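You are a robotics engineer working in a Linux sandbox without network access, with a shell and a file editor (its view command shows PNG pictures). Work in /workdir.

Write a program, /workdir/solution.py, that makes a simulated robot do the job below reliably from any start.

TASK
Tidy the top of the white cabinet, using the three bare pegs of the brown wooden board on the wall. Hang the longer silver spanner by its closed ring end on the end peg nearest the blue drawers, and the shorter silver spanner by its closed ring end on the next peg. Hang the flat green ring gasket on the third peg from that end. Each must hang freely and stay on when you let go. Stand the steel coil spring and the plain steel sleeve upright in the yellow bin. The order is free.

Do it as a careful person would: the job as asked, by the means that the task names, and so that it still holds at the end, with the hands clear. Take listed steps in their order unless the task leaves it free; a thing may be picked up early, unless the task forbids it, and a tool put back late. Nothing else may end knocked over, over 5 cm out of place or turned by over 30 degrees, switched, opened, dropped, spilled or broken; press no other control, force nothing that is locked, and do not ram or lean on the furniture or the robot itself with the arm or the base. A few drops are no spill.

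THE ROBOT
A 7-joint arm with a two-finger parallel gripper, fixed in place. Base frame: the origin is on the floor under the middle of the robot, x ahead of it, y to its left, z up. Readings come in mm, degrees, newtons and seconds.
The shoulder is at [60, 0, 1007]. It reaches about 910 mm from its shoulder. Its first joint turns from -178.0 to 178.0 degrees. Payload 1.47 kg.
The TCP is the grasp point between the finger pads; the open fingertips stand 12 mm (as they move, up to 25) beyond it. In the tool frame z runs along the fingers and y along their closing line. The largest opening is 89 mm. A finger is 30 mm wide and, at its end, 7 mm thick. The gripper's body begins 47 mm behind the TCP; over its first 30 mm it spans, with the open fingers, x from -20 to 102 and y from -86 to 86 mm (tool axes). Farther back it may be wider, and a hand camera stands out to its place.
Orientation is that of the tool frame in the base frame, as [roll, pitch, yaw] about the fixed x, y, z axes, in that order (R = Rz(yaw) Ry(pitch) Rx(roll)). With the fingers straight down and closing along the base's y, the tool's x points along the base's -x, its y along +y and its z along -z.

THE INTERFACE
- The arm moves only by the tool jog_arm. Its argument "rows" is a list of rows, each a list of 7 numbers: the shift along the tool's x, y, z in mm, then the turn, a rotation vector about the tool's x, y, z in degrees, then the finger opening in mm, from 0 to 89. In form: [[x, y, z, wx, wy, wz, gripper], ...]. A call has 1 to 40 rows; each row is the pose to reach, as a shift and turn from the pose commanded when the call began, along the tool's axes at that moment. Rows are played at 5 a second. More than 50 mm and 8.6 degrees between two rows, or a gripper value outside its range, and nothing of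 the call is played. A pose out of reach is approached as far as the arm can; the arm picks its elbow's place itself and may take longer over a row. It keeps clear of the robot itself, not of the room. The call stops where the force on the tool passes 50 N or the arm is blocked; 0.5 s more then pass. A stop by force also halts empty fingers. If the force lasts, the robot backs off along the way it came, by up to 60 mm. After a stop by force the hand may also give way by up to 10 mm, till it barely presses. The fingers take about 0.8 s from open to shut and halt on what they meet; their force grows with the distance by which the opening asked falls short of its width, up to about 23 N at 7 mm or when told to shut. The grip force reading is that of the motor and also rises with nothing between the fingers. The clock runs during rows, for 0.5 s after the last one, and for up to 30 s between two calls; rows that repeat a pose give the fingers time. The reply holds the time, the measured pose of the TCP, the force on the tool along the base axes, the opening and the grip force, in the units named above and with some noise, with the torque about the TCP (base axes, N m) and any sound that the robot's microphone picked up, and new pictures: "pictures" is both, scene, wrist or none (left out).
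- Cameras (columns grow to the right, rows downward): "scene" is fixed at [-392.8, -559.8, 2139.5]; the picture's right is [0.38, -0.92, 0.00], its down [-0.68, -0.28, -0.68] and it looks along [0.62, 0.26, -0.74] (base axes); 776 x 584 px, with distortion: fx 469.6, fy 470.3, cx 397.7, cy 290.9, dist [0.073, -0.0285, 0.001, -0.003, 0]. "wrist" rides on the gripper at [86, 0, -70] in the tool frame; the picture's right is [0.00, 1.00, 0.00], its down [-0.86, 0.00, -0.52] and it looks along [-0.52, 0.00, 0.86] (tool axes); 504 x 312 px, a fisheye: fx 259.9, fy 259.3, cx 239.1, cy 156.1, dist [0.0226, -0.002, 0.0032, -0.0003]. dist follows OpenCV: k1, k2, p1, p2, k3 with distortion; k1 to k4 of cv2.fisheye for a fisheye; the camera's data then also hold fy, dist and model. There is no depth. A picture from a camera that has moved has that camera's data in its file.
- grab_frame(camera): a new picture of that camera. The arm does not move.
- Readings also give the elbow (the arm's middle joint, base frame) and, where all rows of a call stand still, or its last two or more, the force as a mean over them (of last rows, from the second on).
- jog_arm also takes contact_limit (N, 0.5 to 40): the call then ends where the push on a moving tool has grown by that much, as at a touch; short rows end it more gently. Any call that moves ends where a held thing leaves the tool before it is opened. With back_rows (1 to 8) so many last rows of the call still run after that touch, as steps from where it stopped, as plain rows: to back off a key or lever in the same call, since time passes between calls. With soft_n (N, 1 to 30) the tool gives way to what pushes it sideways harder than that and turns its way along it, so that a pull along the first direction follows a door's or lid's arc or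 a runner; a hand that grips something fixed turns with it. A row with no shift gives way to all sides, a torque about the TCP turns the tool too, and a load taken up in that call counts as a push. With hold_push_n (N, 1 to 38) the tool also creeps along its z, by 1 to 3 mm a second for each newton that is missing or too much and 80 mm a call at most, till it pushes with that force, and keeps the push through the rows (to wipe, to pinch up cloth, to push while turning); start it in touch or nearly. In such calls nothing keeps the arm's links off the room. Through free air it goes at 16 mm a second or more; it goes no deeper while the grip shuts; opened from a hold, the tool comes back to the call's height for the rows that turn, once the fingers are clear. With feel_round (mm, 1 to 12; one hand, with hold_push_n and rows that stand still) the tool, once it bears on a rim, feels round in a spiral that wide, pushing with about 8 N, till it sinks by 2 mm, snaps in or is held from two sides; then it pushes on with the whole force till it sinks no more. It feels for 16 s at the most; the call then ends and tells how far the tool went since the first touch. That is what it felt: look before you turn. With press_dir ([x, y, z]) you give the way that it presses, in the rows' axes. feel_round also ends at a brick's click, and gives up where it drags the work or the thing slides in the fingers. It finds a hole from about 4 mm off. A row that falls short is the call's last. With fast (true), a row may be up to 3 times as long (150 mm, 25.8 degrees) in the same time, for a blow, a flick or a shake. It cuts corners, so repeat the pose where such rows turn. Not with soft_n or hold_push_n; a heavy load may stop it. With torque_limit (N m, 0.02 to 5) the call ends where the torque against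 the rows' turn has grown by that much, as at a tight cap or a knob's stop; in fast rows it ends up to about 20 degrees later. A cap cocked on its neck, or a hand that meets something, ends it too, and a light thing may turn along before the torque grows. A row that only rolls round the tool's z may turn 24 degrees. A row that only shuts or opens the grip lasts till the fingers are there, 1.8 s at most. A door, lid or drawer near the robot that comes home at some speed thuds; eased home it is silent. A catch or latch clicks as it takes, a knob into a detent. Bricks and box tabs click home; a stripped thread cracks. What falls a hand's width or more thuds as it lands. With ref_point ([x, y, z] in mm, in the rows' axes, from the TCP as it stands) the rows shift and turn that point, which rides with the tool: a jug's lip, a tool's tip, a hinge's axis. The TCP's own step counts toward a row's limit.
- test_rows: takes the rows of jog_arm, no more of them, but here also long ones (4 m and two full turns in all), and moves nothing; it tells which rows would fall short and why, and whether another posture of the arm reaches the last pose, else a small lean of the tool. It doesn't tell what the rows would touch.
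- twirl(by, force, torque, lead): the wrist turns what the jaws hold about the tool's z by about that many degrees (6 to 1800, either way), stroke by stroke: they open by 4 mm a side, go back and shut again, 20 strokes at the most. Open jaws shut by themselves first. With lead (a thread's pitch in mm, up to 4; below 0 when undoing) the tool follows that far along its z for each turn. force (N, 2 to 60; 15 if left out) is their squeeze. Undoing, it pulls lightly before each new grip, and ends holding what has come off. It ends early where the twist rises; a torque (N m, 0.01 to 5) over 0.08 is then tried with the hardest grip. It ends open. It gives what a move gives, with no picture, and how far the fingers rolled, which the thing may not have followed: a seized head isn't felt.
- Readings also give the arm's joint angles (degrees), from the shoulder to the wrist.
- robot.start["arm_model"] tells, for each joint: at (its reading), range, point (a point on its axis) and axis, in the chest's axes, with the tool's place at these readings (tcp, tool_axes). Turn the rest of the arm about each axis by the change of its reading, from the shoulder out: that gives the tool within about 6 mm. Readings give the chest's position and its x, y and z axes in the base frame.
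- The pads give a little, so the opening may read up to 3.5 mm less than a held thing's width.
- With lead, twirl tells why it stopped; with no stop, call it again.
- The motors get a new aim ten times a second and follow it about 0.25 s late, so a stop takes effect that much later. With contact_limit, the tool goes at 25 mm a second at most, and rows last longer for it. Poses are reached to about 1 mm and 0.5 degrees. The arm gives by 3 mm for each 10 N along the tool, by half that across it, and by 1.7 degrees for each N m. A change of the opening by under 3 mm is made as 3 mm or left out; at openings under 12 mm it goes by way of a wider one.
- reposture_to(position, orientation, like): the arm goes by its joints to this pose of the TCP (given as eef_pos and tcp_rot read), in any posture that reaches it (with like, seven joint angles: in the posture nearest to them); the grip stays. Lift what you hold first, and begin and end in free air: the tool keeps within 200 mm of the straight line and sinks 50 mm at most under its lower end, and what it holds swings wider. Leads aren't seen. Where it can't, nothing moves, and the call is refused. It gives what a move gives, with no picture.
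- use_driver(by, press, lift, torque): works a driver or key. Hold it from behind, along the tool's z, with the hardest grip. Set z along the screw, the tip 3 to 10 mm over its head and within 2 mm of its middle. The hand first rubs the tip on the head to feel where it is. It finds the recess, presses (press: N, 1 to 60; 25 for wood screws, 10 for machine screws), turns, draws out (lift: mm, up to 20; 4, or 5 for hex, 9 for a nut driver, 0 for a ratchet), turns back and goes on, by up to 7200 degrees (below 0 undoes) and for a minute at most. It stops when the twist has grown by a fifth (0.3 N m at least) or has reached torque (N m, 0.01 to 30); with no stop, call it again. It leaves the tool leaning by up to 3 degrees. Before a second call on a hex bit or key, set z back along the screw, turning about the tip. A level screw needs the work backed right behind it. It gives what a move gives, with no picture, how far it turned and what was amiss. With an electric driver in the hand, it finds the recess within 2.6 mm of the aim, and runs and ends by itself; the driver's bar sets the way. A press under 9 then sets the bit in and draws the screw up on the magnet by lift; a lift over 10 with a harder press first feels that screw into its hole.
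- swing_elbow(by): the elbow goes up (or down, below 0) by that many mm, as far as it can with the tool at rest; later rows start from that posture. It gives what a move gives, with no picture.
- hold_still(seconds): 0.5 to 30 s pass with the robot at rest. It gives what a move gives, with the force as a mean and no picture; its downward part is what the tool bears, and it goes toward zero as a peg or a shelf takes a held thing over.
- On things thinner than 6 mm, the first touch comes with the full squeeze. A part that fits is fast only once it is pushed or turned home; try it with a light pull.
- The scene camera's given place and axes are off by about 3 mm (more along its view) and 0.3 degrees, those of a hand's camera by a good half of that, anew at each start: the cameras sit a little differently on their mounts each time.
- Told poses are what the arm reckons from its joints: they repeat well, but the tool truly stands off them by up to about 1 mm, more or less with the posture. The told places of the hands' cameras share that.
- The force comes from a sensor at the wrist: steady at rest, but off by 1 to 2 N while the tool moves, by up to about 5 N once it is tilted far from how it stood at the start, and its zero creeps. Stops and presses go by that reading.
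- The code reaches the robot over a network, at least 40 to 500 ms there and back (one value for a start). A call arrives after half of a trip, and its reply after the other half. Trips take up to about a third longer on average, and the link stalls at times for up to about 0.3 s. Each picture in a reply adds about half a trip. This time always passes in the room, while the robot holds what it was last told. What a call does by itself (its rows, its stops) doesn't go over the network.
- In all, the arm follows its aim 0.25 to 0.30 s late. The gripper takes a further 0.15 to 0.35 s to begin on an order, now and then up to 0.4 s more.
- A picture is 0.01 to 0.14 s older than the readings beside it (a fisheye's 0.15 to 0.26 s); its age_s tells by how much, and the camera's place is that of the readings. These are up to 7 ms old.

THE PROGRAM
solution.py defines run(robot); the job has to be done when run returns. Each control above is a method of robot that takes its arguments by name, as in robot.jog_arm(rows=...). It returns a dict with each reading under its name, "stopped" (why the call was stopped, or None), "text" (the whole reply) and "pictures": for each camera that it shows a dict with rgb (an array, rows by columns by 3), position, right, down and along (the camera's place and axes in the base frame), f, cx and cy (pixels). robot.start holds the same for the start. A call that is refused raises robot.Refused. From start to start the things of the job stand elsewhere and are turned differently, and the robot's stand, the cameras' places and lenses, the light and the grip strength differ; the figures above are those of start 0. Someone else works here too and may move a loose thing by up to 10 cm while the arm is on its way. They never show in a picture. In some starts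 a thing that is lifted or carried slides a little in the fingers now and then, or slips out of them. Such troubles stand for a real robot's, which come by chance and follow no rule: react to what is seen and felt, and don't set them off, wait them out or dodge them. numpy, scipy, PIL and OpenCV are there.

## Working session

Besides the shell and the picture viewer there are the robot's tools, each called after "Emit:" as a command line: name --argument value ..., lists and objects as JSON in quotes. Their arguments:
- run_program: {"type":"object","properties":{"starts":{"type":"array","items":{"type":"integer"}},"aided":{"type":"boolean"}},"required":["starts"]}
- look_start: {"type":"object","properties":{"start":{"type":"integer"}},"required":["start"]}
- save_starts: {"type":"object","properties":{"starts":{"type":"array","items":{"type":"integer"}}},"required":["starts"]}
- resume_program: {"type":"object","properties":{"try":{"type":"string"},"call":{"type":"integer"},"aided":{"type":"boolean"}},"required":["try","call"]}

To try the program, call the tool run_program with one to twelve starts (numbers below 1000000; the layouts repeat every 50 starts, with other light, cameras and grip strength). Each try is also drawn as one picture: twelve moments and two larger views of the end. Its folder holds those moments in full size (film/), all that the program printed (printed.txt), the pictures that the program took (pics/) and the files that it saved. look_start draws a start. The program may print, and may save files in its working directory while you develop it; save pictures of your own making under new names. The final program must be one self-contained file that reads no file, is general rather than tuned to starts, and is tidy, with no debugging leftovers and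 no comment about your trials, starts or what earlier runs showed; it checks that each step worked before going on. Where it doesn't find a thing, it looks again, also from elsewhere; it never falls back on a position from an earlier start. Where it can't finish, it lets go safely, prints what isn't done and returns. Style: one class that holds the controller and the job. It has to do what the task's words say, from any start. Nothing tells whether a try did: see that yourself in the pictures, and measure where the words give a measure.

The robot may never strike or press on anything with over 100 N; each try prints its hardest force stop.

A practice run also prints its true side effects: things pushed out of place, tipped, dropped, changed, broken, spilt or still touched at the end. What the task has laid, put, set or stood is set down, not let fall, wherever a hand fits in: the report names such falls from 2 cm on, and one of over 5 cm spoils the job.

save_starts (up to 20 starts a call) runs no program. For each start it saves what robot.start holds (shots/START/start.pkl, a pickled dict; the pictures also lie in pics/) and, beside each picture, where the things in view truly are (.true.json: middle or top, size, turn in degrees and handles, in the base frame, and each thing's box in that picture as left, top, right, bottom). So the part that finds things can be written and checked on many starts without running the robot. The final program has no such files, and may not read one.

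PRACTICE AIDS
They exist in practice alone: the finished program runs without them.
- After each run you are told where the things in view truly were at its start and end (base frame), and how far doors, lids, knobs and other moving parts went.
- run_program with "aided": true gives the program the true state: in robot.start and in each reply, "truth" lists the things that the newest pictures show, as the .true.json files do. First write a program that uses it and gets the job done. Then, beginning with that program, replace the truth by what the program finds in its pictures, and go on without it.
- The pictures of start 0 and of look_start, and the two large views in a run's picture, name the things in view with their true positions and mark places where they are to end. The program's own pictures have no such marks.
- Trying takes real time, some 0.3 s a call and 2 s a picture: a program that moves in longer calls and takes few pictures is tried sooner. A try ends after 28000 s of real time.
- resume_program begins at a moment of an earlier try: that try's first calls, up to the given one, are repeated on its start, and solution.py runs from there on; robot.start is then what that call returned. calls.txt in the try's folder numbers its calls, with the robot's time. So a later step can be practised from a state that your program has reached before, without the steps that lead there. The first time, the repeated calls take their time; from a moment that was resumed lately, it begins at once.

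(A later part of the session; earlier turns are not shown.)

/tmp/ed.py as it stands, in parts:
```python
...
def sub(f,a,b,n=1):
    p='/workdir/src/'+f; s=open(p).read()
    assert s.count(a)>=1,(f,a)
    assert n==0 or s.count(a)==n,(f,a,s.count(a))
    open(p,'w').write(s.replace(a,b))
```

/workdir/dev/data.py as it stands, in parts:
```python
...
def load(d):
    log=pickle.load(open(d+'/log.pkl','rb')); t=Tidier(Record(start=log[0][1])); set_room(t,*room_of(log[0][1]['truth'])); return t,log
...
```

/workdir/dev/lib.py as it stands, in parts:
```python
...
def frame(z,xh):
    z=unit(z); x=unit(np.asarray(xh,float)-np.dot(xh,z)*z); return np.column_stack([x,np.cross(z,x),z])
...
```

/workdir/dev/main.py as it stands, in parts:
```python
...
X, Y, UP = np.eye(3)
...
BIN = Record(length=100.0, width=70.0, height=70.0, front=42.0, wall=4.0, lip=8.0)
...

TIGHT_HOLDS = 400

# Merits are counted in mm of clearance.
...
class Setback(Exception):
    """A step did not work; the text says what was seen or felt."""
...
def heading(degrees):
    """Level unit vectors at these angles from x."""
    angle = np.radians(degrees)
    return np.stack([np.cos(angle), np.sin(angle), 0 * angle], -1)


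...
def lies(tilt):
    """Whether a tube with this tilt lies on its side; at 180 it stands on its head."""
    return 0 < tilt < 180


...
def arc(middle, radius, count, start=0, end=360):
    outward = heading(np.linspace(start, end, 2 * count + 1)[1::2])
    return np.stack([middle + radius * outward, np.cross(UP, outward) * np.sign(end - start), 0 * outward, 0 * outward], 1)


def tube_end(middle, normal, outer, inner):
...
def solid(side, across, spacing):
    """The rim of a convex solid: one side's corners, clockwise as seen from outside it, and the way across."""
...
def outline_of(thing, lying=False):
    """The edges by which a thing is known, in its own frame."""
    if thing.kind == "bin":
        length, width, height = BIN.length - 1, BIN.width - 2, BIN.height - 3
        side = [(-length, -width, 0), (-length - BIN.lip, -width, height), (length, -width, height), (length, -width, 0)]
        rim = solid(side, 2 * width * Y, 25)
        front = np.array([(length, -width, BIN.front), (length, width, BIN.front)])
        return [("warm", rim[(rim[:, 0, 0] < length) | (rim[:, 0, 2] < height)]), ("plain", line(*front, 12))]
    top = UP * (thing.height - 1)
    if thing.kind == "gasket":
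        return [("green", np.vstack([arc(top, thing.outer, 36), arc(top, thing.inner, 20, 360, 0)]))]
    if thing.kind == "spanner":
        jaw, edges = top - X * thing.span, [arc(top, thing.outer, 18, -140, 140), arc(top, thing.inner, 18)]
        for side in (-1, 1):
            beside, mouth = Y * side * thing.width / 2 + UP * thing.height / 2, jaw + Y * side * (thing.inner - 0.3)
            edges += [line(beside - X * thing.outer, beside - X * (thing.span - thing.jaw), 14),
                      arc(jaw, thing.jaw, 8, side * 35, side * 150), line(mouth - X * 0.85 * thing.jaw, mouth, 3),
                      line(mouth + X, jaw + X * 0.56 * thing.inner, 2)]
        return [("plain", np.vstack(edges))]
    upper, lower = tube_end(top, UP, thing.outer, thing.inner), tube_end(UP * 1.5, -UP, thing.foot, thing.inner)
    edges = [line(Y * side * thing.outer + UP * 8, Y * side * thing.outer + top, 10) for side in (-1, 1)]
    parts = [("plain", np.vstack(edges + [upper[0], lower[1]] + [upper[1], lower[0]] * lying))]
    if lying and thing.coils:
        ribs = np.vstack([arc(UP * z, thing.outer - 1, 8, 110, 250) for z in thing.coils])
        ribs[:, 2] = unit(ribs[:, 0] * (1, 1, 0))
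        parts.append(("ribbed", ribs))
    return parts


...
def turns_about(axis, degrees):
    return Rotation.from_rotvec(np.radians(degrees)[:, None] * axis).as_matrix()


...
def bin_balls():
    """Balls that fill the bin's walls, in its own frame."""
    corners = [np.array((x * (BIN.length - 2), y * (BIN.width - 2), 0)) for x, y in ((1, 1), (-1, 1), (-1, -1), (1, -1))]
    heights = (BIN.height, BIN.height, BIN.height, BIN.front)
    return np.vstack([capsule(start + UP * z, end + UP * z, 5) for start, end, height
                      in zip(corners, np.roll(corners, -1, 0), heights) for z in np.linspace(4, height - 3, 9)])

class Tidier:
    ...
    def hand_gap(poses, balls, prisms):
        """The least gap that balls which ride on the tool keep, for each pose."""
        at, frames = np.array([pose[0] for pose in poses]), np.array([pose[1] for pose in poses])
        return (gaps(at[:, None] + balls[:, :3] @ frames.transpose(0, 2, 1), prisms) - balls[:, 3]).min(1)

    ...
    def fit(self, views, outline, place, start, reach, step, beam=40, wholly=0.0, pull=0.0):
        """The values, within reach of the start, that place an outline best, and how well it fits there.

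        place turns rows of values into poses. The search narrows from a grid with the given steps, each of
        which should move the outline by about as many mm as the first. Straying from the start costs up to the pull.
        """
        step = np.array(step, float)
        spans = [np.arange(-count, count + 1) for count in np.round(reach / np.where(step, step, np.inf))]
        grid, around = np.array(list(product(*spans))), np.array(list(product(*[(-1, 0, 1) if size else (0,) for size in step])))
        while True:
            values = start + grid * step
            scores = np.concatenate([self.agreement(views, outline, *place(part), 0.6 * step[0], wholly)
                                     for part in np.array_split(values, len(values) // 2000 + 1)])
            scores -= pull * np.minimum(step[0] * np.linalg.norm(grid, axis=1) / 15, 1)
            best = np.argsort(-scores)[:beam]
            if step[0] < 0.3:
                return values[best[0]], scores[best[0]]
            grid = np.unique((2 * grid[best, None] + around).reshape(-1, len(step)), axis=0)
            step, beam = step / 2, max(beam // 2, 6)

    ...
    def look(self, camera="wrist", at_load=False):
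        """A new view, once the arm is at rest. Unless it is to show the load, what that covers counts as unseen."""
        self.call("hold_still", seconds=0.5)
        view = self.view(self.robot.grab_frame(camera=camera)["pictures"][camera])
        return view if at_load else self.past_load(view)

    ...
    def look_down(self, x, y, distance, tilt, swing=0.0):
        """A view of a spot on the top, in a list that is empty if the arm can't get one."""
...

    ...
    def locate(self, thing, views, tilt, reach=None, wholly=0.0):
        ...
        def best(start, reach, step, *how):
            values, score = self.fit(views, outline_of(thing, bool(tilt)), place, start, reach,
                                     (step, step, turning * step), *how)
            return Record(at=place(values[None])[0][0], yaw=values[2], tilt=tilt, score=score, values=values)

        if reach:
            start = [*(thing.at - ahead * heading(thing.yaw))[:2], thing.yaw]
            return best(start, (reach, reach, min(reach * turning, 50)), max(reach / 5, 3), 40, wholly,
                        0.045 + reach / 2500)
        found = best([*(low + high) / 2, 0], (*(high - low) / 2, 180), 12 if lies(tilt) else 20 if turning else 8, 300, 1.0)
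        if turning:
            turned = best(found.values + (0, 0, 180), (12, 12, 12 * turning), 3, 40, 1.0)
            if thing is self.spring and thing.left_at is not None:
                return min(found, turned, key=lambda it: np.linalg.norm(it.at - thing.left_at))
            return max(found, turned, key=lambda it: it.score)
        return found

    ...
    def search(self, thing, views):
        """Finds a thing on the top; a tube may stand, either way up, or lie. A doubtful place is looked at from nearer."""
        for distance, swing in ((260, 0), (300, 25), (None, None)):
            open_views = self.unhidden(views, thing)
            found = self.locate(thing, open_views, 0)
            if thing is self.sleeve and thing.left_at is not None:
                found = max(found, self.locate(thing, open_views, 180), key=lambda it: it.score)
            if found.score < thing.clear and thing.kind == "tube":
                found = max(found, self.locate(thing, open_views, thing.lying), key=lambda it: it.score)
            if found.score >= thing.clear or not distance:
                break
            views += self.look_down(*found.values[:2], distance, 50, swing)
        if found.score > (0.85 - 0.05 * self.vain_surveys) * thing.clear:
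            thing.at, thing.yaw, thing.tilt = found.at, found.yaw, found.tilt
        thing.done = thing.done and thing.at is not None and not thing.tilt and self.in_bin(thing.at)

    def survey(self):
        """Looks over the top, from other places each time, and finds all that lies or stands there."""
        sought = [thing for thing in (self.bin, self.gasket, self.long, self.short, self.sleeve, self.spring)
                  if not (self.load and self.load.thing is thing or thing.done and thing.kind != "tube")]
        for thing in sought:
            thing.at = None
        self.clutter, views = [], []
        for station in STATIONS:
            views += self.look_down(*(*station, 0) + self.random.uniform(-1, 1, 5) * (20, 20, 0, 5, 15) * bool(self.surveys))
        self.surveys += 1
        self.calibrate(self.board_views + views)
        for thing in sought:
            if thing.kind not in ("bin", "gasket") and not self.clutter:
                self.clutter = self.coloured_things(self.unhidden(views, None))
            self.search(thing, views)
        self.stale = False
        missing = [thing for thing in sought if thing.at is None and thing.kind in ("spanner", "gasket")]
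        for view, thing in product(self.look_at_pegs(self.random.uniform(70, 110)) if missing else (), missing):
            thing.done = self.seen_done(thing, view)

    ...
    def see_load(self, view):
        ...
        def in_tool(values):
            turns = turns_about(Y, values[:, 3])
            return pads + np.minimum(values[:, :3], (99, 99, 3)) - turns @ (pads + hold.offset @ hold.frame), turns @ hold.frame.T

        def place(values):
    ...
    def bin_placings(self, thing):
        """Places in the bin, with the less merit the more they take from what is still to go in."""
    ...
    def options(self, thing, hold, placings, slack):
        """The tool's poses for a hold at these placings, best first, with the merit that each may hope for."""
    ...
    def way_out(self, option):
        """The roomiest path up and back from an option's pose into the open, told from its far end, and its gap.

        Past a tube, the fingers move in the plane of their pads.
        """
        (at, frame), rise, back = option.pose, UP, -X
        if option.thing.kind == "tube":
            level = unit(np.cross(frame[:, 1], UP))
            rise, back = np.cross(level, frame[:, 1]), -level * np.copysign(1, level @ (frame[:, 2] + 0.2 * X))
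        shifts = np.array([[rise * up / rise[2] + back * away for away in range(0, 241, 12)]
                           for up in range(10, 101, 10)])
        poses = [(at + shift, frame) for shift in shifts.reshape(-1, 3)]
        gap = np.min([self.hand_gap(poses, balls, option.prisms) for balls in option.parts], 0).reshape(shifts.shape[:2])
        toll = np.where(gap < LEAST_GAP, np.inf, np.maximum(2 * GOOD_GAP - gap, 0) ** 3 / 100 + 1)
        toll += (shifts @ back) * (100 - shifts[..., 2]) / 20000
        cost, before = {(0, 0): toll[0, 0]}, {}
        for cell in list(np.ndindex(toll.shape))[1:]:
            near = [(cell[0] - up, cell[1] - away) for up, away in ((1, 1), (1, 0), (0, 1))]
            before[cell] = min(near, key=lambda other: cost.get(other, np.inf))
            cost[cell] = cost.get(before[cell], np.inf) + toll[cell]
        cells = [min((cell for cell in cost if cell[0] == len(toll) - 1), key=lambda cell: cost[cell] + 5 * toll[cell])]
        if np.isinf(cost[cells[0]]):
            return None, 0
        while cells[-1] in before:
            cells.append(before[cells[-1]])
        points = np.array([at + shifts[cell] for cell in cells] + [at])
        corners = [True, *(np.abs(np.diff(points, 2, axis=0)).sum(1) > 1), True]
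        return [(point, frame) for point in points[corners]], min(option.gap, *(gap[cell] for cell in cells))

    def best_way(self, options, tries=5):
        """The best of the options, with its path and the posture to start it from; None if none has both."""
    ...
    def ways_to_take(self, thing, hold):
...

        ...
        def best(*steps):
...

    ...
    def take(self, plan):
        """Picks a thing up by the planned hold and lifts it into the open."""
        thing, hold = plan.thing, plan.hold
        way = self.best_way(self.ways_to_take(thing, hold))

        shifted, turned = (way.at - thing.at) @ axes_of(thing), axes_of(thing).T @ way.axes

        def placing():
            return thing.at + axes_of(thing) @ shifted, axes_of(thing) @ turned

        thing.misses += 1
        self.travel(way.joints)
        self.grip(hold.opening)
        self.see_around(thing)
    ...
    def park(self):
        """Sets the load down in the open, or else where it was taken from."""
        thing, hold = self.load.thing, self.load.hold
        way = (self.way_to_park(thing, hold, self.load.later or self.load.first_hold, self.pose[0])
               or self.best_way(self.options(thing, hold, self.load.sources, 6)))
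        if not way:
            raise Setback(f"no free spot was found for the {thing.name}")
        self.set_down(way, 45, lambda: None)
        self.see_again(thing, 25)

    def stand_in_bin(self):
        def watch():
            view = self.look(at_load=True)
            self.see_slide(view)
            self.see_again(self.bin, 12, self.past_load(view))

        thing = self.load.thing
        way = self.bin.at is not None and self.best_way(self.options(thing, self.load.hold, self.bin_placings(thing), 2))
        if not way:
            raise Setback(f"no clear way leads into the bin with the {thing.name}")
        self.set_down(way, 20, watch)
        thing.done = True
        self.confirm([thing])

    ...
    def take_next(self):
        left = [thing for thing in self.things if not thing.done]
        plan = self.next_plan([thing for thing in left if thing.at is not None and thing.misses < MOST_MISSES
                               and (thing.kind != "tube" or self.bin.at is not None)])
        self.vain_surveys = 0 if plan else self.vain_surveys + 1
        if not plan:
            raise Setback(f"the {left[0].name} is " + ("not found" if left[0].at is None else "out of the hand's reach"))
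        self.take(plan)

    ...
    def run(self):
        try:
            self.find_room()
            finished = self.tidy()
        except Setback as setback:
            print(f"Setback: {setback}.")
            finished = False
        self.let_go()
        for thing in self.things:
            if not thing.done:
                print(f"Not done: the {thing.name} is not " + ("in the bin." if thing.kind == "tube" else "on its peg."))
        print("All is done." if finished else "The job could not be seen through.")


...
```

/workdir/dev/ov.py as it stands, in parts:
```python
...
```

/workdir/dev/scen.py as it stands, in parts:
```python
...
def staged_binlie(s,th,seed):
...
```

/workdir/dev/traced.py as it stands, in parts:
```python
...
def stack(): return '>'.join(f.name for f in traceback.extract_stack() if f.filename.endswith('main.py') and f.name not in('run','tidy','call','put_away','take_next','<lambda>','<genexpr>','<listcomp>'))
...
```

```bash
cd /workdir; grep -vE "locate .*(see_around)" runs/028_start26/calls.log | cut -c1-200 | head -60
```

```text
SAY STAGED
1 open_hand>grip jog 4 t 256.7 at [ -31.9 -615.6 1291. ] q [  27  -30  -86  114   83   93 -148] F [-0.1, -0.4, -1.2] w 23.7   real 9.9
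2 park>set_down>travel>get_to>sweep rep 0 t 259.4 at [ -74.5 -702.2 1114.9] q [  27  -53 -100  122   53   88 -150] F [0.1, -0.3, -1.3] w 23.9   real 4.1
3 park>set_down>travel>get_to>sweep rep 0 t 263.5 at [ -19.8 -639.9 1024.4] q [-40  -3  -5 111   0  72   0] F [0.1, 0.4, -0.4] w 24.4   real 6.4
4 park>set_down>go_in>jog jog 6 t 266.6 at [ -19.7 -640.5  975.1] q [-40  -1  -5 117   0  64   0] F [-0.1, 0.0, -0.9] w 24.8   real 4.5
5 park>set_down>jog jog 33 t 272.1 at [ -20.3 -640.1  925.3] q [-40   1  -5 122   0  56   0] F [0.0, 0.1, 0.1] w 25.2 stopped in row 23: the force on the tool changed by as much as was asked; the comm
6 park>set_down>grip jog 4 t 274.6 at [ -20.3 -640.   925.4] q [-40   1  -5 122   0  56   0] F [0.0, 0.2, -0.1] w 0.0   real 3.2
7 park>set_down>back_out>jog jog 11 t 277.7 at [ -20.4 -639.7 1024.2] q [-39  -3  -6 111   0  72   1] F [0.0, 0.3, -0.2] w 0.0   real 2.9
9 park>see_again>look ['wrist']
   locate park>see_again gasket 1 0.61 [ -26.6 -640.6  900. ] 0 err [-0.  -1.5  0. ]
PLAN ring gasket tilt 0  cost 0 merit 38 
10 take>travel>get_to>sweep rep 0 t 281.0 at [ -26.1 -600.1 1024. ] q [-36  -4  -3 112   0  72   5] F [0.2, 0.3, -0.5] w 0.0   real 1.4
11 take>grip jog 4 t 283.3 at [ -26.1 -600.1 1024. ] q [-36  -4  -3 112   0  72   5] F [-0.2, 0.1, -0.2] w 43.3   real 1.8
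13 take>see_around>look ['wrist']
14 take>go_in>jog jog 6 t 288.5 at [ -27.6 -598.9  972.3] q [-36  -2  -4 119   0  64   5] F [-0.1, 0.1, 0.0] w 43.3   real 3.0
16 take>go_in>see_around>look ['wrist']
17 take>go_in>jog jog 5 t 293.3 at [ -26.6 -600.1  933.7] q [-36   0  -4 122   0  58   5] F [0.0, 0.1, -0.2] w 43.5   real 2.8
19 take>go_in>see_around>look ['wrist']
20 take>jog jog 1 t 296.4 at [ -26.6 -600.   931.4] q [-36   0  -4 123   0  57   5] F [-0.2, 0.2, -0.3] w 43.5   real 1.3
21 take>jog jog 6 t 298.5 at [ -26.9 -600.1  923.9] q [-36   0  -4 124   0  56   5] F [-0.1, 0.6, 0.5] w 43.5 stopped in row 6: the force on the tool changed by as much as was asked; the commanded pos
22 take>grip jog 8 t 301.6 at [ -26.4 -597.9  925.2] q [-36   0  -4 124   0  56   6] F [2.1, 1.6, 5.8] w 26.7   real 4.1
23 take>back_out>jog jog 11 t 304.6 at [ -26.4 -602.3 1019.9] q [-36  -4  -4 112   0  72   5] F [0.1, 0.1, -0.2] w 0.0 stopped in row 11: the held thing left the tool; the commanded pose is now the me
SAY Setback: the ring gasket left the fingers.
24 back_out>jog jog 1 t 305.8 at [ -25.8 -599.9 1024. ] q [-35  -4  -4 112   0  72   6] F [0.2, 0.1, -0.5] w 0.0   real 1.7
25 open_hand>grip jog 4 t 308.4 at [ -26.  -600.1 1023.8] q [-35  -4  -4 112   0  72   6] F [-0.1, 0.0, -0.3] w 88.8   real 2.5
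26 survey>look_down>face>get_to>sweep rep 0 t 310.0 at [ -49.8 -737.5 1176.1] q [-54 -28  -5 121   4  57 -11] F [-0.4, 0.4, -0.3] w 88.8   real 1.5
28 survey>look_down>look ['wrist']
   TRUTH moved gasket [384.0, -322.0, 901.0] [370.0, -343.0, 901.0] tilt 0
29 survey>look_down>face>get_to>sweep rep 0 t 314.8 at [  10.8 -723.7 1101.1] q [-81 -27  25 141  97  20 -94] F [0.0, 0.3, -0.8] w 88.8   real 3.2
31 survey>look_down>look ['wrist']
32 survey>look_down>face>get_to>sweep rep 0 t 319.2 at [  -4.6 -926.9 1098.3] q [ -90  -10    4  127   85   40 -104] F [-0.2, -0.1, -0.8] w 88.8   real 2.5
34 survey>look_down>look ['wrist']
35 survey>look_down>face>get_to>sweep rep 0 t 322.4 at [  -74.6 -1061.5  1108.2] q [-94  -6  -3 122  82  33 -98] F [-0.4, 0.2, -0.7] w 88.8   real 1.7
37 survey>look_down>look ['wrist']
38 survey>look_down>face>get_to>sweep rep 0 t 327.4 at [ -80.  -955.3 1165.2] q [-92 -20   3 120  25  44 -37] F [-0.1, 0.4, -0.4] w 88.8   real 3.4
40 survey>look_down>look ['wrist']
   locate survey>search bin 5 0.63 [   55.2 -1042.3   900. ] 85 err [-1.7  0.2  0. ] 0.5
   locate survey>search gasket 5 0.66 [ -22.  -665.5  900. ] 0 err [-0.2 -1.6  0. ]
   locate survey>search sleeve 5 0.46 [ 335.8 -757.   900. ] 0 tilt 0/0 err [ 1.2 -1.   0. ]
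   locate survey>search spring 5 0.43 [ 208.5 -670.2  900. ] 0 tilt 0/0 err [ 1.2 -0.6  0. ]
PLAN ring gasket tilt 0  cost 0 merit 38 
41 take>travel>get_to>sweep rep 0 t 340.3 at [ -21.7 -625.8 1023.3] q [-43  -3   0 111   0  72   2] F [-0.2, 0.2, -0.3] w 88.8   real 10.1
42 take>grip jog 4 t 343.4 at [ -21.8 -624.4 1023.3] q [-43  -3   0 111   0  72   2] F [0.1, -0.4, -0.5] w 44.0   real 3.0
44 take>see_around>look ['wrist']
45 take>go_in>jog jog 6 t 348.6 at [ -22.4 -624.2  973.5] q [-43  -2   0 118   0  64   2] F [-0.2, -0.1, -0.2] w 44.0   real 2.9
47 take>go_in>see_around>look ['wrist']
48 take>go_in>jog jog 5 t 353.3 at [ -21.7 -624.4  933. ] q [-43   1   0 122   0  58   2] F [-0.2, 0.0, -0.4] w 44.0   real 3.0
50 take>go_in>see_around>look ['wrist']
51 take>jog jog 1 t 356.5 at [ -22.6 -624.4  931.8] q [-43   1   0 122   0  57   2] F [-0.3, -0.1, -0.3] w 44.0   real 1.1
52 take>jog jog 6 t 358.6 at [ -22.4 -625.4  923.9] q [-43   1   0 123   0  56   2] F [-0.6, 0.1, 0.4] w 44.0 stopped in row 6: the force on the tool changed by as much as was asked; the commanded pos
53 take>grip jog 8 t 362.2 at [ -21.1 -625.   925.3] q [-43   1   0 123   0  56   2] F [-0.6, -0.1, 5.0] w 26.5   real 4.9
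54 take>back_out>jog jog 11 t 365.3 at [ -23.  -624.5 1020.1] q [-42  -3  -1 112   0  72   2] F [-0.4, 0.3, -0.7] w 26.0   real 4.7
56 take>look ['wrist']
   fit take>see_load 0.58 [-0.9  1.4  2.5 -0.4]
57 hang>travel>get_to>sweep>sweep rep 0 t 370.1 at [-105.5 -687.4 1275.3] q [ -2 -31 -56  97  31  93 -39] F [-0.2, -0.4, -1.1] w 26.0   real 4.2
58 hang>travel>get_to>sweep>sweep>sweep>sweep rep 0 t 371.5 at [-122.2 -734.7 1302.6] q [  5 -32 -72  93  44 102 -53] F [-0.3, -0.5, -0.9] w 26.0   real 1.9
59 hang>travel>get_to>sweep>sweep>sweep>sweep>sweep rep 0 t 372.9 at [-128.2 -762.4 1309.8] q [  9 -27 -87  90  55 112 -62] F [-0.1, -0.7, -1.4] w 26.0   real 1.8
REFUSED it found no way there; nothing moved
60 hang>travel>get_to>sweep rep 0 t 372.9 at [-128.2 -762.4 1309.8] q [  9 -27 -87  90  55 112 -62] F [-0.1, -0.7, -1.4] w 26.0   real 0.8
61 hang>travel>get_to>sweep>sweep rep 0 t 374.9 at [-109.8 -684.1 1358.5] q [  5 -29 -73 104  73 103 -80] F [-0.3, -0.9, -1.2] w 26.0   real 1.8
```

```bash
cd /workdir; python - <<'E'
import json
json.dump({"run":"22_23","k":196,"setup":"staged_binlie(s,s.spring,1)"},open('dev/scen.json','w'))
E
```

```text
(no output)
```

Emit:
resume_program --try "022_start23" --call 196 --aided true

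```text
start 23: the program ran to its end; ended at 926 s after 275 calls; force stops 0; side effects: spring tipped; spring on the floor; picture: runs/029_start23/film.png
truly, at the start (base frame, mm): twenty-two millimeter ring spanner middle [428.0, -340.0, 903.0], turned -45.0 degrees; seal ring board sixth peg top [827.0, 84.0, 1404.0], turned -135.0 degrees; fourteen millimeter ring spanner middle [323.0, -425.0, 903.0], turned 136.0 degrees; seal ring board fifth peg top [735.0, 176.0, 1404.0], turned -135.0 degrees; ring gasket middle [166.0, -426.0, 901.0], turned -67.0 degrees; seal ring board fourth peg top [643.0, 268.0, 1404.0], turned -135.0 degrees; seal spring middle [140.0, -570.0, 925.0], turned -77.0 degrees; yellow parts bin middle [303.0, -744.0, 935.0], turned -129.0 degrees; sleeve for shrinking middle [313.0, -545.0, 935.0], turned 0.0 degrees; o-ring middle [552.0, 361.0, 1379.0], turned 135.0 degrees
truly, at the end (base frame, mm): twenty-two millimeter ring spanner middle [826.0, 84.0, 1266.0], turned 137.0 degrees; seal ring board sixth peg top [827.0, 84.0, 1404.0], turned -135.0 degrees; fourteen millimeter ring spanner middle [736.0, 177.0, 1311.0], turned -1.0 degrees; seal ring board fifth peg top [735.0, 176.0, 1404.0], turned -135.0 degrees; ring gasket middle [640.0, 266.0, 1374.0], turned -46.0 degrees; seal ring board fourth peg top [643.0, 268.0, 1404.0], turned -135.0 degrees; yellow parts bin middle [303.0, -744.0, 935.0], turned -129.0 degrees; sleeve for shrinking middle [345.0, -779.0, 939.0], turned 5.0 degrees; o-ring drawer bank number thirty-four drawer middle [287.0, -750.0, 1251.0], slid to 0.0 (shut 0.0, open 158.0); stubby screwdriver middle [-34.0, -628.0, 916.0], turned -135.0 degrees; o-ring drawer bank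 number thirty-five drawer middle [177.0, -859.0, 1251.0], slid to 0.0 (shut 0.0, open 158.0); o-ring drawer bank number thirty-three drawer middle [396.0, -640.0, 1251.0], slid to 0.0 (shut 0.0, open 158.0); packing foam middle [184.0, -919.0, 913.0]; seal parts cabinet carbon rings drawer middle [190.0, -544.0, 794.0], slid to -0.0 (shut 0.0, open 396.0); o-ring drawer bank number twenty-eight drawer middle [287.0, -750.0, 1346.0], slid to 0.0 (shut 0.0, open 158.0); o-ring drawer bank number twenty-nine drawer middle [177.0, -859.0, 1346.0], slid to 0.0 (shut 0.0, open 158.0)
truly, parts that move: seal parts cabinet carbon rings drawer slides from 0 (shut) to 396 (open) mm: 0 at the start, 0 to 0 on the way, -0 at the end; o-ring drawer bank number thirty-four drawer slides from 0 (shut) to 158 (open) mm: 0 at the start, 0 to 0 on the way, 0 at the end; o-ring drawer bank number thirty-five drawer slides from 0 (shut) to 158 (open) mm: 0 at the start, 0 to 0 on the way, 0 at the end; o-ring drawer bank number thirty-three drawer slides from 0 (shut) to 158 (open) mm: 0 at the start, 0 to 0 on the way, 0 at the end; seal parts cabinet o-rings drawer slides from 0 (shut) to 396 (open) mm: 0 at the start, 0 to 0 on the way, 0 at the end; o-ring drawer bank number thirty-two drawer slides from 0 (shut) to 158 (open) mm: 0 at the start, 0 to 0 on the way, 0 at the end; o-ring drawer bank number twenty-six drawer slides from 0 (shut) to 158 (open) mm: 0 at the start, 0 to 0 on the way, 0 at the end; o-ring drawer bank number thirty-one drawer slides from 0 (shut) to 158 (open) mm: 0 at the start, 0 to 0 on the way, 0 at the end
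STAGED [39]
Setback: the coil spring is not seen where it was. [68]
Setback: the coil spring left the fingers. [125]
Setback: the coil spring is not found. [149]
Setback: the coil spring is not found. [172]
Setback: the coil spring is not seen where it was. [200]
Setback: the coil spring is not found. [226]
Setback: the coil spring is not found. [250]
Setback: the coil spring is not found. [276]
False [276]
```

```bash
cd /workdir; grep -vE "look \[|look_down|locate .*(bin|gasket) " runs/029_start23/calls.log | cut -c1-210 | head -130
```

```text
1 open_hand>grip jog 4 t 334.4 at [  -44.3 -1024.   1034.2] q [-81  16   5  90 -28  71 -93] F [-1.0, 1.0, -0.4] w 88.8   real 3.6
   locate survey>search sleeve 5 0.50 [ 268.  -991.5  904. ] 0 tilt 0/0 err [ 0.2 -0.3  0. ]
   locate survey>search spring 5 0.23 [ -57.2 -945.8  900. ] 0 tilt 0/90 err [5.8 2.4 3. ]
   locate survey>search spring 5 0.31 [ -80.7 -930.9  921.5] 315 tilt 90/90 err [ 0.  -0.4 -0.5] -2
   locate survey>search spring 6 0.22 [ -61.8 -944.2  900. ] 0 tilt 0/90 err [1.3 3.9 3. ]
   locate survey>search spring 6 0.35 [ -80.1 -930.5  921.5] -47 tilt 90/90 err [ 0.  -0.6 -0.5] -4
PLAN coil spring tilt 65 LYING cost 0 merit 21 park
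20 take>travel>get_to>sweep>sweep rep 0 t 381.4 at [ -46.2 -929.2 1061.7] q [-88   8  -3  95  30  80 -42] F [-1.3, 0.9, -1.0] w 88.8   real 20.1
21 take>travel>get_to>sweep>sweep rep 0 t 383.2 at [ -55.7 -956.4 1034.6] q [-84  39   1  49   4 116  10] F [-1.0, 0.9, -0.7] w 88.8   real 2.9
22 take>grip jog 4 t 385.4 at [ -55.7 -956.4 1034.5] q [-84  39   1  49   4 116  10] F [-0.8, 0.7, -0.5] w 60.0   real 3.2
   locate take>see_around>see_again spring 1 0.43 [ -82.8 -930.8  921.5] -43 tilt 90/90 err [-1.5  0.4 -0.5] 0
25 take>go_in>jog jog 6 t 389.7 at [ -56.7 -954.8  984. ] q [-83  36   1  62   2 107   6] F [-1.4, 0.8, -0.5] w 60.0   real 5.1
   locate take>go_in>see_around>see_again spring 1 0.44 [ -82.9 -930.8  921.5] -43 tilt 90/90 err [-1.7  0.2 -0.5] -0
28 take>go_in>jog jog 5 t 393.8 at [ -56.8 -955.3  943.7] q [-82  36   0  69   2 100   6] F [-1.1, 0.5, -0.7] w 60.0   real 6.0
   locate take>go_in>see_around>see_again spring 1 0.43 [ -85.1 -928.5  921.5] -41 tilt 90/90 err [-3.3  3.2 -0.5] 2
   locate take>go_in>see_around sleeve 1 0.00 [ 268.  -991.5  904. ] 0 tilt 0/0 err [ 0.2 -0.3  0. ]
31 take>jog jog 1 t 396.6 at [ -58.7 -952.3  935. ] q [-82  35   0  71   2  98   4] F [-1.2, 1.2, -0.4] w 60.0   real 3.1
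32 take>grip jog 4 t 399.1 at [ -58.4 -952.3  934.3] q [-82  36   0  71   2  98   4] F [-0.8, 0.6, -0.5] w 43.6   real 4.6
33 take>back_out>jog jog 11 t 401.9 at [ -56.1 -957.2 1034.4] q [-83  39  -1  49   4 117   9] F [-1.2, 0.9, -1.2] w 43.6   real 5.3
34 travel>get_to>sweep rep 0 t 404.4 at [  15.  -946.8 1076. ] q [-98  18  18  80  12  78 -64] F [-1.2, 0.9, -1.7] w 43.6   real 4.8
35 travel>get_to>sweep rep 0 t 406.9 at [  83.5 -989.6 1096.5] q [-122   17   48   96    3   37 -152] F [-1.2, 0.6, -2.0] w 43.6   real 5.8
36 jog jog 6 t 408.8 at [  165.  -1009.4   995.5] q [-105   38   38   84  -14   29 -142] F [-1.3, 0.8, -1.5] w 43.6   real 5.9
37 grip jog 4 t 410.8 at [  164.9 -1009.3   995.3] q [-105   38   38   84  -14   29 -142] F [-1.4, 0.6, -1.1] w 69.6   real 4.1
38 jog jog 6 t 412.7 at [  83.  -989.4 1096. ] q [-124   18   50   96    2   36 -152] F [-1.3, 0.8, -1.0] w 69.6   real 4.8
SAY STAGED
39 open_hand>grip jog 4 t 414.7 at [  83.1 -989.3 1095.6] q [-124   18   50   96    2   36 -152] F [-1.3, 0.6, -1.3] w 88.8   real 3.8
   TRUTH moved spring [141.0, -515.0, 922.0] [284.0, -732.0, 926.0] tilt 90
   locate survey>search sleeve 5 0.49 [ 268.2 -990.8  904. ] 0 tilt 0/0 err [-0.3  0.3  0. ]
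   locate survey>search spring 5 0.25 [  188.8 -1000.8   904. ] 0 tilt 0/90 err [-3.4  0.2  3. ]
   locate survey>search spring 5 0.37 [  202.2 -1023.9   925.5] 113 tilt 90/90 err [ 0.2  0.  -0.5] -5
PLAN coil spring tilt 55 LYING cost 17 merit 6 park
58 take>travel>get_to>sweep rep 0 t 453.6 at [ 118.2 -911.5 1041. ] q [ -66   13    0  102  -29   34 -117] F [-1.2, 1.2, -0.8] w 88.8   real 22.9
59 take>grip jog 4 t 455.6 at [ 118.2 -911.6 1041.1] q [ -66   13    0  102  -29   34 -117] F [-1.2, 1.2, -0.7] w 58.8   real 4.8
   locate take>see_around>see_again spring 1 0.39 [  205.8 -1024.5   925.5] 116 tilt 90/90 err [ 2.6 -1.1 -0.5] -2
   locate take>see_around sleeve 1 0.42 [ 267.6 -989.5  904. ] 0 tilt 0/0 err [-0.9  1.6  0. ]
62 take>go_in>jog jog 13 t 461.9 at [ 167.5 -981.8  992.4] q [ -71   30    1   87  -23   30 -128] F [-1.6, 1.1, -0.7] w 58.8   real 8.3
   locate take>go_in>see_around>see_again spring 1 0.44 [  204.8 -1023.8   925.5] 114 tilt 90/90 err [ 2.2 -0.2 -0.5] -4
   locate take>go_in>see_around sleeve 1 0.36 [ 272.8 -995.   904. ] 0 tilt 0/0 err [ 4.2 -3.9  0. ]
65 take>go_in>jog jog 8 t 466.5 at [  187.5 -1000.1   950.6] q [ -72   38    0   81  -24   27 -128] F [-1.1, 1.1, -0.9] w 58.8   real 6.0
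   locate take>go_in>see_around>see_again spring 1 0.00 [  204.8 -1023.8   925.5] 114 tilt 90/90 err [ 2.2 -0.2 -0.5] -4
SAY Setback: the coil spring is not seen where it was.
68 back_out>jog jog 20 t 472.4 at [ 117.9 -911.9 1040.3] q [ -65   13   -1  102  -30   34 -117] F [-1.2, 1.2, -0.9] w 58.8   real 9.2
69 open_hand>grip jog 4 t 474.4 at [ 118.  -911.9 1040.8] q [ -65   13   -1  102  -30   34 -117] F [-1.3, 1.1, -1.0] w 88.8   real 3.4
   locate survey>search sleeve 5 0.49 [ 269.2 -990.8  904. ] 0 tilt 0/0 err [0.8 0.2 0. ]
   locate survey>search spring 5 0.27 [  187.5 -1000.5   904. ] 0 tilt 0/90 err [-4.6  0.3  3. ]
   locate survey>search spring 5 0.36 [  203.  -1023.6   925.5] 114 tilt 90/90 err [ 0.8  0.1 -0.5] -4
PLAN coil spring tilt 54f LYING cost 17 merit 2 park
87 take>travel>get_to>sweep rep 0 t 507.4 at [  17.4 -936.6 1086. ] q [-78  -2   3 111  -6  40  22] F [-1.5, 1.0, -0.7] w 88.8   real 15.6
88 take>travel>get_to>sweep rep 0 t 509.1 at [ 118.7 -898.6 1041.8] q [-67  13   3 101 -34  37  70] F [-1.3, 1.4, -1.1] w 88.8   real 2.6
89 take>grip jog 4 t 511.1 at [ 118.8 -898.8 1041.2] q [-67  13   3 101 -34  37  70] F [-1.5, 1.2, -0.9] w 55.6   real 2.3
   locate take>see_around>see_again spring 1 0.38 [  202.7 -1025.    925.5] 116 tilt 90/90 err [-0.3 -1.8 -0.5] -2
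   locate take>see_around sleeve 1 0.49 [ 267.4 -990.9  904. ] 0 tilt 0/0 err [-1.1  0.1  0. ]
92 take>go_in>jog jog 14 t 517.7 at [ 162.4 -973.6  990.6] q [-71  28   1  89 -30  30  61] F [-1.3, 1.4, -0.8] w 55.6   real 6.7
   locate take>go_in>see_around>see_again spring 1 0.37 [  203.8 -1021.2   925.5] 119 tilt 90/90 err [-0.5  1.4 -0.5] 1
   locate take>go_in>see_around sleeve 1 0.47 [ 268.  -991.1  904. ] 0 tilt 0/0 err [-0.5 -0.1  0. ]
95 take>go_in>jog jog 7 t 522.2 at [  184.8 -1001.2   954.7] q [-72  37   1  81 -28  29  58] F [-1.4, 1.1, -0.7] w 55.6   real 4.2
   locate take>go_in>see_around>see_again spring 1 0.47 [  201.6 -1024.8   925.5] 115 tilt 90/90 err [-1.  -1.4 -0.5] -3
   locate take>go_in>see_around sleeve 1 0.47 [ 267.4 -990.6  904. ] 0 tilt 0/0 err [-1.1  0.4  0. ]
98 take>jog jog 1 t 525.1 at [ 186.  -999.9  940.1] q [-71  38  -1  81 -29  28  61] F [-1.4, 1.4, -0.8] w 55.6   real 2.5
99 take>grip jog 4 t 527.1 at [ 186.5 -999.7  940.3] q [-71  39  -1  81 -29  28  61] F [-1.6, 1.3, -0.8] w 42.4   real 2.7
100 take>back_out>jog jog 22 t 532.2 at [ 118.1 -899.6 1041.5] q [-63  13  -1 101 -32  36  69] F [-1.4, 1.0, -1.8] w 42.4   real 7.5
101 park>set_down>travel>get_to>sweep>sweep rep 0 t 536.8 at [ -179.3 -1059.8  1034.1] q [-88  14  -3  89 -18  86 -46] F [-1.2, 1.2, -0.9] w 42.4   real 6.1
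102 park>set_down>travel>get_to>sweep>sweep rep 0 t 539.8 at [-392.  -971.6 1120.3] q [-112   14   -6   77   -4  134 -160] F [-1.8, 0.8, -1.7] w 42.4   real 4.7
103 park>set_down>travel>get_to>sweep rep 0 t 542.1 at [ -46.5 -906.  1036.8] q [ -87   45    9   42   10  127 -151] F [-1.2, 1.0, -1.6] w 42.4   real 3.1
104 park>set_down>go_in>jog jog 6 t 545.7 at [ -43.9 -904.1  988. ] q [ -88   41    8   57   10  115 -153] F [-1.6, 0.8, -1.3] w 42.4   real 4.7
105 park>set_down>jog jog 33 t 550.9 at [ -44.8 -904.9  936. ] q [ -88   40    8   66    9  107 -156] F [-1.5, 0.7, -0.3] w 42.4 stopped in row 23: the force on the tool changed by as much as was asked; the com
106 park>set_down>grip jog 4 t 552.7 at [ -44.8 -904.9  936.1] q [ -88   40    8   66    9  107 -156] F [-1.6, 1.0, -0.8] w 56.0   real 2.1
107 park>set_down>back_out>jog jog 11 t 555.7 at [ -46.6 -906.3 1036.3] q [ -87   45    9   42   10  126 -151] F [-1.5, 1.0, -0.9] w 56.0   real 3.2
   TRUTH moved spring [284.0, -732.0, 926.0] [184.0, -494.0, 921.0] tilt 90
   locate park>see_again spring 1 0.38 [ -58.7 -884.   921.5] -59 tilt 90/90 err [ 1.1 -2.3  0.5] 1
PLAN coil spring tilt 65 LYING cost 0 merit 20 park
110 take>travel>get_to>sweep rep 0 t 560.5 at [ -70.3 -924.1 1041.9] q [ -94   43   15   45    9  126 -142] F [-1.6, 1.2, -1.0] w 56.0   real 3.5
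111 take>travel>get_to>sweep>sweep rep 0 t 562.9 at [ -52.3 -917.4 1036.9] q [-88  38   8  53  10 118 -59] F [-1.4, 1.1, -0.6] w 56.0   real 2.6
112 take>travel>get_to>sweep>sweep rep 0 t 565.3 at [ -39.7 -914.8 1034.6] q [-83  32   3  61   9 110  24] F [-1.3, 1.0, -0.7] w 56.0   real 2.7
113 take>grip jog 4 t 567.1 at [ -39.7 -914.7 1034.5] q [-83  32   3  61   9 110  24] F [-1.3, 0.9, -0.8] w 60.0   real 2.2
   locate take>see_around>see_again spring 1 0.42 [ -60.  -881.3  921.5] -59 tilt 90/90 err [-0.2  0.3  0.5] 1
116 take>go_in>jog jog 6 t 571.5 at [ -41.6 -912.1  983.6] q [-85  30   5  72   7 101  24] F [-1.3, 1.4, -0.5] w 60.0   real 3.2
   locate take>go_in>see_around>see_again spring 1 0.47 [ -60.6 -881.4  921.5] -58 tilt 90/90 err [-0.8  0.3  0.5] 2
119 take>go_in>jog jog 5 t 575.4 at [ -41.4 -911.5  944.2] q [-84  30   5  78   8  94  23] F [-1.3, 1.0, -0.7] w 60.0   real 2.7
   locate take>go_in>see_around>see_again spring 1 0.42 [ -62.9 -882.8  921.5] -54 tilt 90/90 err [-1.5 -0.1  0.5] 6
   locate take>go_in>see_around sleeve 1 0.00 [ 269.2 -990.8  904. ] 0 tilt 0/0 err [0.8 0.2 0. ]
122 take>jog jog 1 t 577.9 at [ -41.6 -912.6  933.9] q [-84  31   5  78   6  94  20] F [-1.4, 1.1, -0.6] w 60.0   real 1.5
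123 take>grip jog 4 t 579.9 at [ -41.5 -912.4  934. ] q [-84  31   5  78   6  94  20] F [-1.4, 0.9, -0.5] w 42.4   real 1.8
124 take>back_out>jog jog 11 t 582.4 at [ -40.8 -913.  1035.1] q [-84  31   4  62   8 109  24] F [-1.4, 0.9, 0.2] w 22.8 stopped in row 11: the held thing left the tool; the commanded pose is now the measured o
SAY Setback: the coil spring left the fingers.
125 back_out>jog jog 1 t 583.2 at [ -39.7 -914.8 1034.1] q [-84  32   4  62   8 110  24] F [-1.9, 1.0, -0.5] w 0.0   real 0.8
126 open_hand>grip jog 4 t 585.6 at [ -40.  -914.7 1034.2] q [-84  32   4  61   8 110  24] F [-1.5, 1.1, -0.6] w 88.8   real 1.8
   TRUTH moved spring [184.0, -494.0, 921.0] [-577.0, -164.0, 22.0] tilt 90
   TRUTH moved spring [-577.0, -164.0, 22.0] [-623.0, -121.0, 22.0] tilt 90
   locate survey>search sleeve 5 0.48 [ 270.5 -991.2  904. ] 0 tilt 0/0 err [ 2.  -0.4  0. ]
   locate survey>search spring 5 0.22 [ 229. -932.  904.] 0 tilt 0/90 err [1110.5  276.9  907. ]
   locate survey>search spring 5 0.24 [ 153.8 -981.7  925.5] 278 tilt 90/90 err [1038.6  202.4  903.5] 6
   locate survey>search spring 6 0.22 [ 224.8 -988.   904. ] 0 tilt 0/90 err [1106.2  220.9  907. ]
   locate survey>search spring 6 0.24 [ 155.6 -979.7  925.5] 273 tilt 90/90 err [1038.6  204.3  903.5] 1
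   locate survey>search spring 7 0.23 [ 232.5 -992.   904. ] 0 tilt 0/90 err [1114.   216.9  907. ]
   locate survey>search spring 7 0.24 [ 156.9 -976.8  925.5] 272 tilt 90/90 err [1039.2  207.1  903.5] -0
SAY Setback: the coil spring is not found.
149 open_hand>grip jog 4 t 634.4 at [   60.6 -1025.8  1072.8] q [-96  18   6  92  52  53 -85] F [-2.3, 0.9, -1.6] w 88.8   real 9.4
   locate survey>search sleeve 5 0.49 [ 268.2 -990.8  904. ] 0 tilt 0/0 err [0.3 0.3 0. ]
   locate survey>search spring 5 0.21 [ 274.2 -927.5  904. ] 0 tilt 0/90 err [1156.4  280.9  907. ]
   locate survey>search spring 5 0.26 [ 156.2 -991.2  925.5] 276 tilt 90/90 err [1040.9  192.3  903.5] 4
   locate survey>search spring 6 0.21 [ 227.2 -991.2  904. ] 0 tilt 0/90 err [1109.4  217.2  907. ]
   locate survey>search spring 6 0.26 [ 157.8 -991.8  925.5] 273 tilt 90/90 err [1041.1  191.6  903.5] 1
   locate survey>search spring 7 0.21 [ 232.5 -993.5  904. ] 0 tilt 0/90 err [1114.6  214.9  907. ]
   locate survey>search spring 7 0.26 [ 157.7 -991.4  925.5] 271 tilt 90/90 err [1040.4  192.   903.5] -1
SAY Setback: the coil spring is not found.
172 open_hand>grip jog 4 t 690.7 at [   62.1 -1037.7  1072.7] q [-94  20   3  89  53  54 -85] F [-2.6, 0.9, -1.5] w 88.8   real 17.4
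   locate survey>search sleeve 5 0.48 [ 268.2 -991.   904. ] 0 tilt 0/0 err [-0.1 -0.   0. ]
   locate survey>search spring 5 0.22 [ 275.5 -928.2  904. ] 0 tilt 0/90 err [1157.2  280.5  907. ]
   locate survey>search spring 5 0.24 [ 155.1 -989.   925.5] 277 tilt 90/90 err [1039.9  194.9  903.5] 5
   locate survey>search spring 6 0.22 [ 274.2 -928.8  904. ] 0 tilt 0/90 err [1155.9  280.   907. ]
   locate survey>search spring 6 0.24 [ 141.  -918.4  925.5] -69 tilt 90/90 err [1031.9  267.1  903.5] 20
   locate survey>search spring 7 0.23 [ 162.5 -929.8  900. ] 0 tilt 0/90 err [1044.2  279.   903. ]
   locate survey>search spring 7 0.27 [ 161.4 -904.8  921.5] -66 tilt 90/90 err [1053.4  281.2  899.5] 22
PLAN coil spring tilt 90e LYING cost 18 merit -5 park
196 take>travel>get_to>sweep rep 0 t 758.6 at [  79.2 -943.8 1038.5] q [-83  16   7  92  10  52 -62] F [-2.1, 1.3, -1.1] w 88.8   real 22.8
197 take>grip jog 4 t 760.6 at [  79.2 -943.6 1038.5] q [-83  16   7  92  10  52 -62] F [-2.1, 1.3, -0.8] w 64.0   real 2.2
   locate take>see_around>see_again spring 1 0.30 [ 163.9 -912.9  925.5] -65 tilt 90/90 err [1056.1  273.1  903.5] 23
SAY Setback: the coil spring is not seen where it was.
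200 open_hand>grip jog 4 t 763.7 at [  79.2 -943.6 1038.5] q [-83  16   7  92  10  52 -62] F [-2.0, 1.3, -0.8] w 88.8   real 2.0
   locate survey>search sleeve 5 0.49 [ 269.  -990.8  904. ] 0 tilt 0/0 err [ 0.3 -0.1  0. ]
   locate survey>search spring 5 0.22 [ 197.2 -933.2  904. ] 0 tilt 0/90 err [1078.5  275.6  907. ]
   locate survey>search spring 5 0.25 [ 155.8 -993.4  925.5] 275 tilt 90/90 err [1039.1  190.6  903.5] 3
   locate survey>search spring 6 0.23 [ 228.2 -994.8  904. ] 0 tilt 0/90 err [1109.5  214.1  907. ]
   locate survey>search spring 6 0.25 [ 156.5 -994.1  925.5] 273 tilt 90/90 err [1039.1  189.8  903.5] 1
   locate survey>search spring 7 0.23 [ 232.5 -993.   904. ] 0 tilt 0/90 err [1113.7  215.9  907. ]
   locate survey>search spring 7 0.25 [ 156.5 -994.1  925.5] 273 tilt 90/90 err [1039.1  189.8  903.5] 1
SAY Setback: the coil spring is not found.
226 open_hand>grip jog 4 t 821.7 at [   61.2 -1039.7  1072.7] q [-96  20   4  89  52  54 -85] F [-2.7, 1.1, -1.6] w 88.8   real 18.0
   locate survey>search sleeve 5 0.49 [ 268.5 -991.   904. ] 0 tilt 0/0 err [-0.  -0.2  0. ]
```

```bash
cd /workdir; cp -r src /tmp/src_v5; cat dev/off.py | head -20; awk 'length>120{print FILENAME":"FNR": "length}' src/*.py; cat /tmp/ed.py; python -m pyflakes dev/main.py 2>&1 | head; python -m pycodestyle --version 2>&1 | head -1
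```

```text
import sys,time,pickle,json,warnings; warnings.simplefilter('ignore')
sys.path.insert(0,'/workdir/dev')
import numpy as np, glob
from ov import load as load_shot
np.set_printoptions(precision=0,suppress=True,linewidth=200)
def source(): return ''.join(open(f).read() for f in sorted(glob.glob('/workdir/src/[a-z]_*.py')))
open('/workdir/dev/main.py','w').write(source())
from main import *
NAMES={'long':'twenty-two millimeter ring spanner','short':'fourteen millimeter ring spanner','gasket':'ring gasket','sleeve':'sleeve for shrinking','spring':'seal spring','bin':'yellow parts bin'}
def set_room(t,O,W):
    t.base_axes=W.T.copy(); t.base_at=-W.T@(O+W[:,1]*40)
def true_pose(t,key,th):
    c=t.base_at+t.base_axes@np.array(th['centre']); yaw=th['yaw']+bearing(t.base_axes[:,0]); z=th['foot_top_z'][0]
    c[2]=z
    if key=='long': yaw+=180; c=c+heading(yaw)*123.3
    if key=='short': yaw+=180; c=c+heading(yaw)*83.7
    if key=='bin': yaw-=90; c=c+heading(yaw)*4
    return c,(yaw+180)%360-180
def make(i):
    st,T,O,W=load_shot(i)
src/b_vision.py:23: 123
src/b_vision.py:56: 121
src/b_vision.py:167: 121
src/d_see.py:85: 129
src/d_see.py:219: 124
src/d_see.py:260: 123
src/d_see.py:283: 125
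src/d_see.py:327: 130
src/e_plan.py:148: 121
src/f_job.py:110: 121
src/f_job.py:169: 121
src/f_job.py:217: 121
import re
def sub(f,a,b,n=1):
    p='/workdir/src/'+f; s=open(p).read()
    assert s.count(a)>=1,(f,a)
    assert n==0 or s.count(a)==n,(f,a,s.count(a))
    open(p,'w').write(s.replace(a,b))
python3.13: No module named pyflakes
python3.13: No module named pycodestyle
```

```bash
cd /workdir; python - <<'E'
exec(open('/tmp/ed.py').read())
sub('b_vision.py','''    outward = heading(np.linspace(start, end, 2 * count + 1)[1::2])
    return np.stack([middle + radius * outward, np.cross(UP, outward) * np.sign(end - start), 0 * outward, 0 * outward], 1)
''','''    outward = heading(np.linspace(start, end, 2 * count + 1)[1::2])
    way = np.cross(UP, outward) * np.sign(end - start)
    return np.stack([middle + radius * outward, way, 0 * way, 0 * way], 1)
''')
sub('b_vision.py','''        side = [(-length, -width, 0), (-length - BIN.lip, -width, height), (length, -width, height), (length, -width, 0)]
        rim = solid(side, 2 * width * Y, 25)
''','''        side = ((-length, 0), (-length - BIN.lip, height), (length, height), (length, 0))
        rim = solid([(x, -width, z) for x, z in side], 2 * width * Y, 25)
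''')
sub('b_vision.py','''    corners = [np.array((x * (BIN.length - 2), y * (BIN.width - 2), 0)) for x, y in ((1, 1), (-1, 1), (-1, -1), (1, -1))]
''','''    corners = np.array([(1, 1, 0), (-1, 1, 0), (-1, -1, 0), (1, -1, 0)]) * (BIN.length - 2, BIN.width - 2, 0)
''')
sub('d_see.py','''        grid, around = np.array(list(product(*spans))), np.array(list(product(*[(-1, 0, 1) if size else (0,) for size in step])))
''','''        grid = np.array(list(product(*spans)))
        around = np.array(list(product(*[(-1, 0, 1) if size else (0,) for size in step])))
''')
sub('d_see.py','''        found = best([*(low + high) / 2, 0], (*(high - low) / 2, 180), 12 if lies(tilt) else 20 if turning else 8, 300, 1.0)
''','''        step = 12 if lies(tilt) else 20 if turning else 8
        found = best([*(low + high) / 2, 0], (*(high - low) / 2, 180), step, 300, 1.0)
''')
sub('d_see.py','''        """Finds a thing on the top; a tube may stand, either way up, or lie. A doubtful place is looked at from nearer."""
''','''        """Finds a thing on the top; a tube may stand, either way up, or lie. A doubtful place gets a closer look."""
''')
sub('d_see.py','''            views += self.look_down(*(*station, 0) + self.random.uniform(-1, 1, 5) * (20, 20, 0, 5, 15) * bool(self.surveys))
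''','''            change = self.random.uniform(-1, 1, 5) * (20, 20, 0, 5, 15) * bool(self.surveys)
            views += self.look_down(*change + (*station, 0))
''')
sub('d_see.py','''            turns = turns_about(Y, values[:, 3])
            return pads + np.minimum(values[:, :3], (99, 99, 3)) - turns @ (pads + hold.offset @ hold.frame), turns @ hold.frame.T
''','''            shifts, turns = np.minimum(values[:, :3], (99, 99, 3)), turns_about(Y, values[:, 3])
            return pads + shifts - turns @ (pads + hold.offset @ hold.frame), turns @ hold.frame.T
''')
sub('e_plan.py','''        gap = np.min([self.hand_gap(poses, balls, option.prisms) for balls in option.parts], 0).reshape(shifts.shape[:2])
''','''        gap = np.min([self.hand_gap(poses, balls, option.prisms) for balls in option.parts], 0).reshape(len(shifts), -1)
''')
sub('f_job.py','''        thing = self.load.thing
        way = self.bin.at is not None and self.best_way(self.options(thing, self.load.hold, self.bin_placings(thing), 2))
''','''        thing, hold = self.load.thing, self.load.hold
        way = self.bin.at is not None and self.best_way(self.options(thing, hold, self.bin_placings(thing), 2))
''')
sub('f_job.py','''            raise Setback(f"the {left[0].name} is " + ("not found" if left[0].at is None else "out of the hand's reach"))
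''','''            raise Setback(f"the {left[0].name} " + ("is not found" if left[0].at is None else "can't be taken"))
''')
sub('f_job.py','''                print(f"Not done: the {thing.name} is not " + ("in the bin." if thing.kind == "tube" else "on its peg."))
''','''                place = "standing in the bin" if thing.kind == "tube" else "hanging on its peg"
                print(f"Not done: the {thing.name} is not {place}.")
''')
sub('a_head.py','''TIGHT_HOLDS = 400
''','''# How many random holds are weighed as well, for a tube that lies with little room round it.
TIGHT_HOLDS = 400
''')
sub('f_job.py','''        way = self.best_way(self.ways_to_take(thing, hold))

        shifted''','''        way = self.best_way(self.ways_to_take(thing, hold))
        shifted''')
p='/workdir/src/b_vision.py'; s=open(p).read(); print(repr(s[:20]))
p2='/workdir/src/a_head.py'; s2=open(p2).read(); print(repr(s2[-40:]))
E
python dev/off.py; awk 'length>120{print FILENAME":"FNR": "length}' src/*.py; grep -n -B3 -A3 "An outline is" dev/main.py
```

```text
'\n\n# An outline is a '
'nger * (1, -1, 1, 1), *body, *camera])\n\n'
202-
203-
204-
205:# An outline is a list of parts (look, samples). A sample is a point on an edge, the edge's way, and two
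206-# normals: the edge shows where the first faces the camera and the second does not. A null normal sets no terms.
207-# A look weighs the logarithms of red, green and blue. Under "plain" any edge counts; under the others,
208-# the colour has to be on the edge's left.
```

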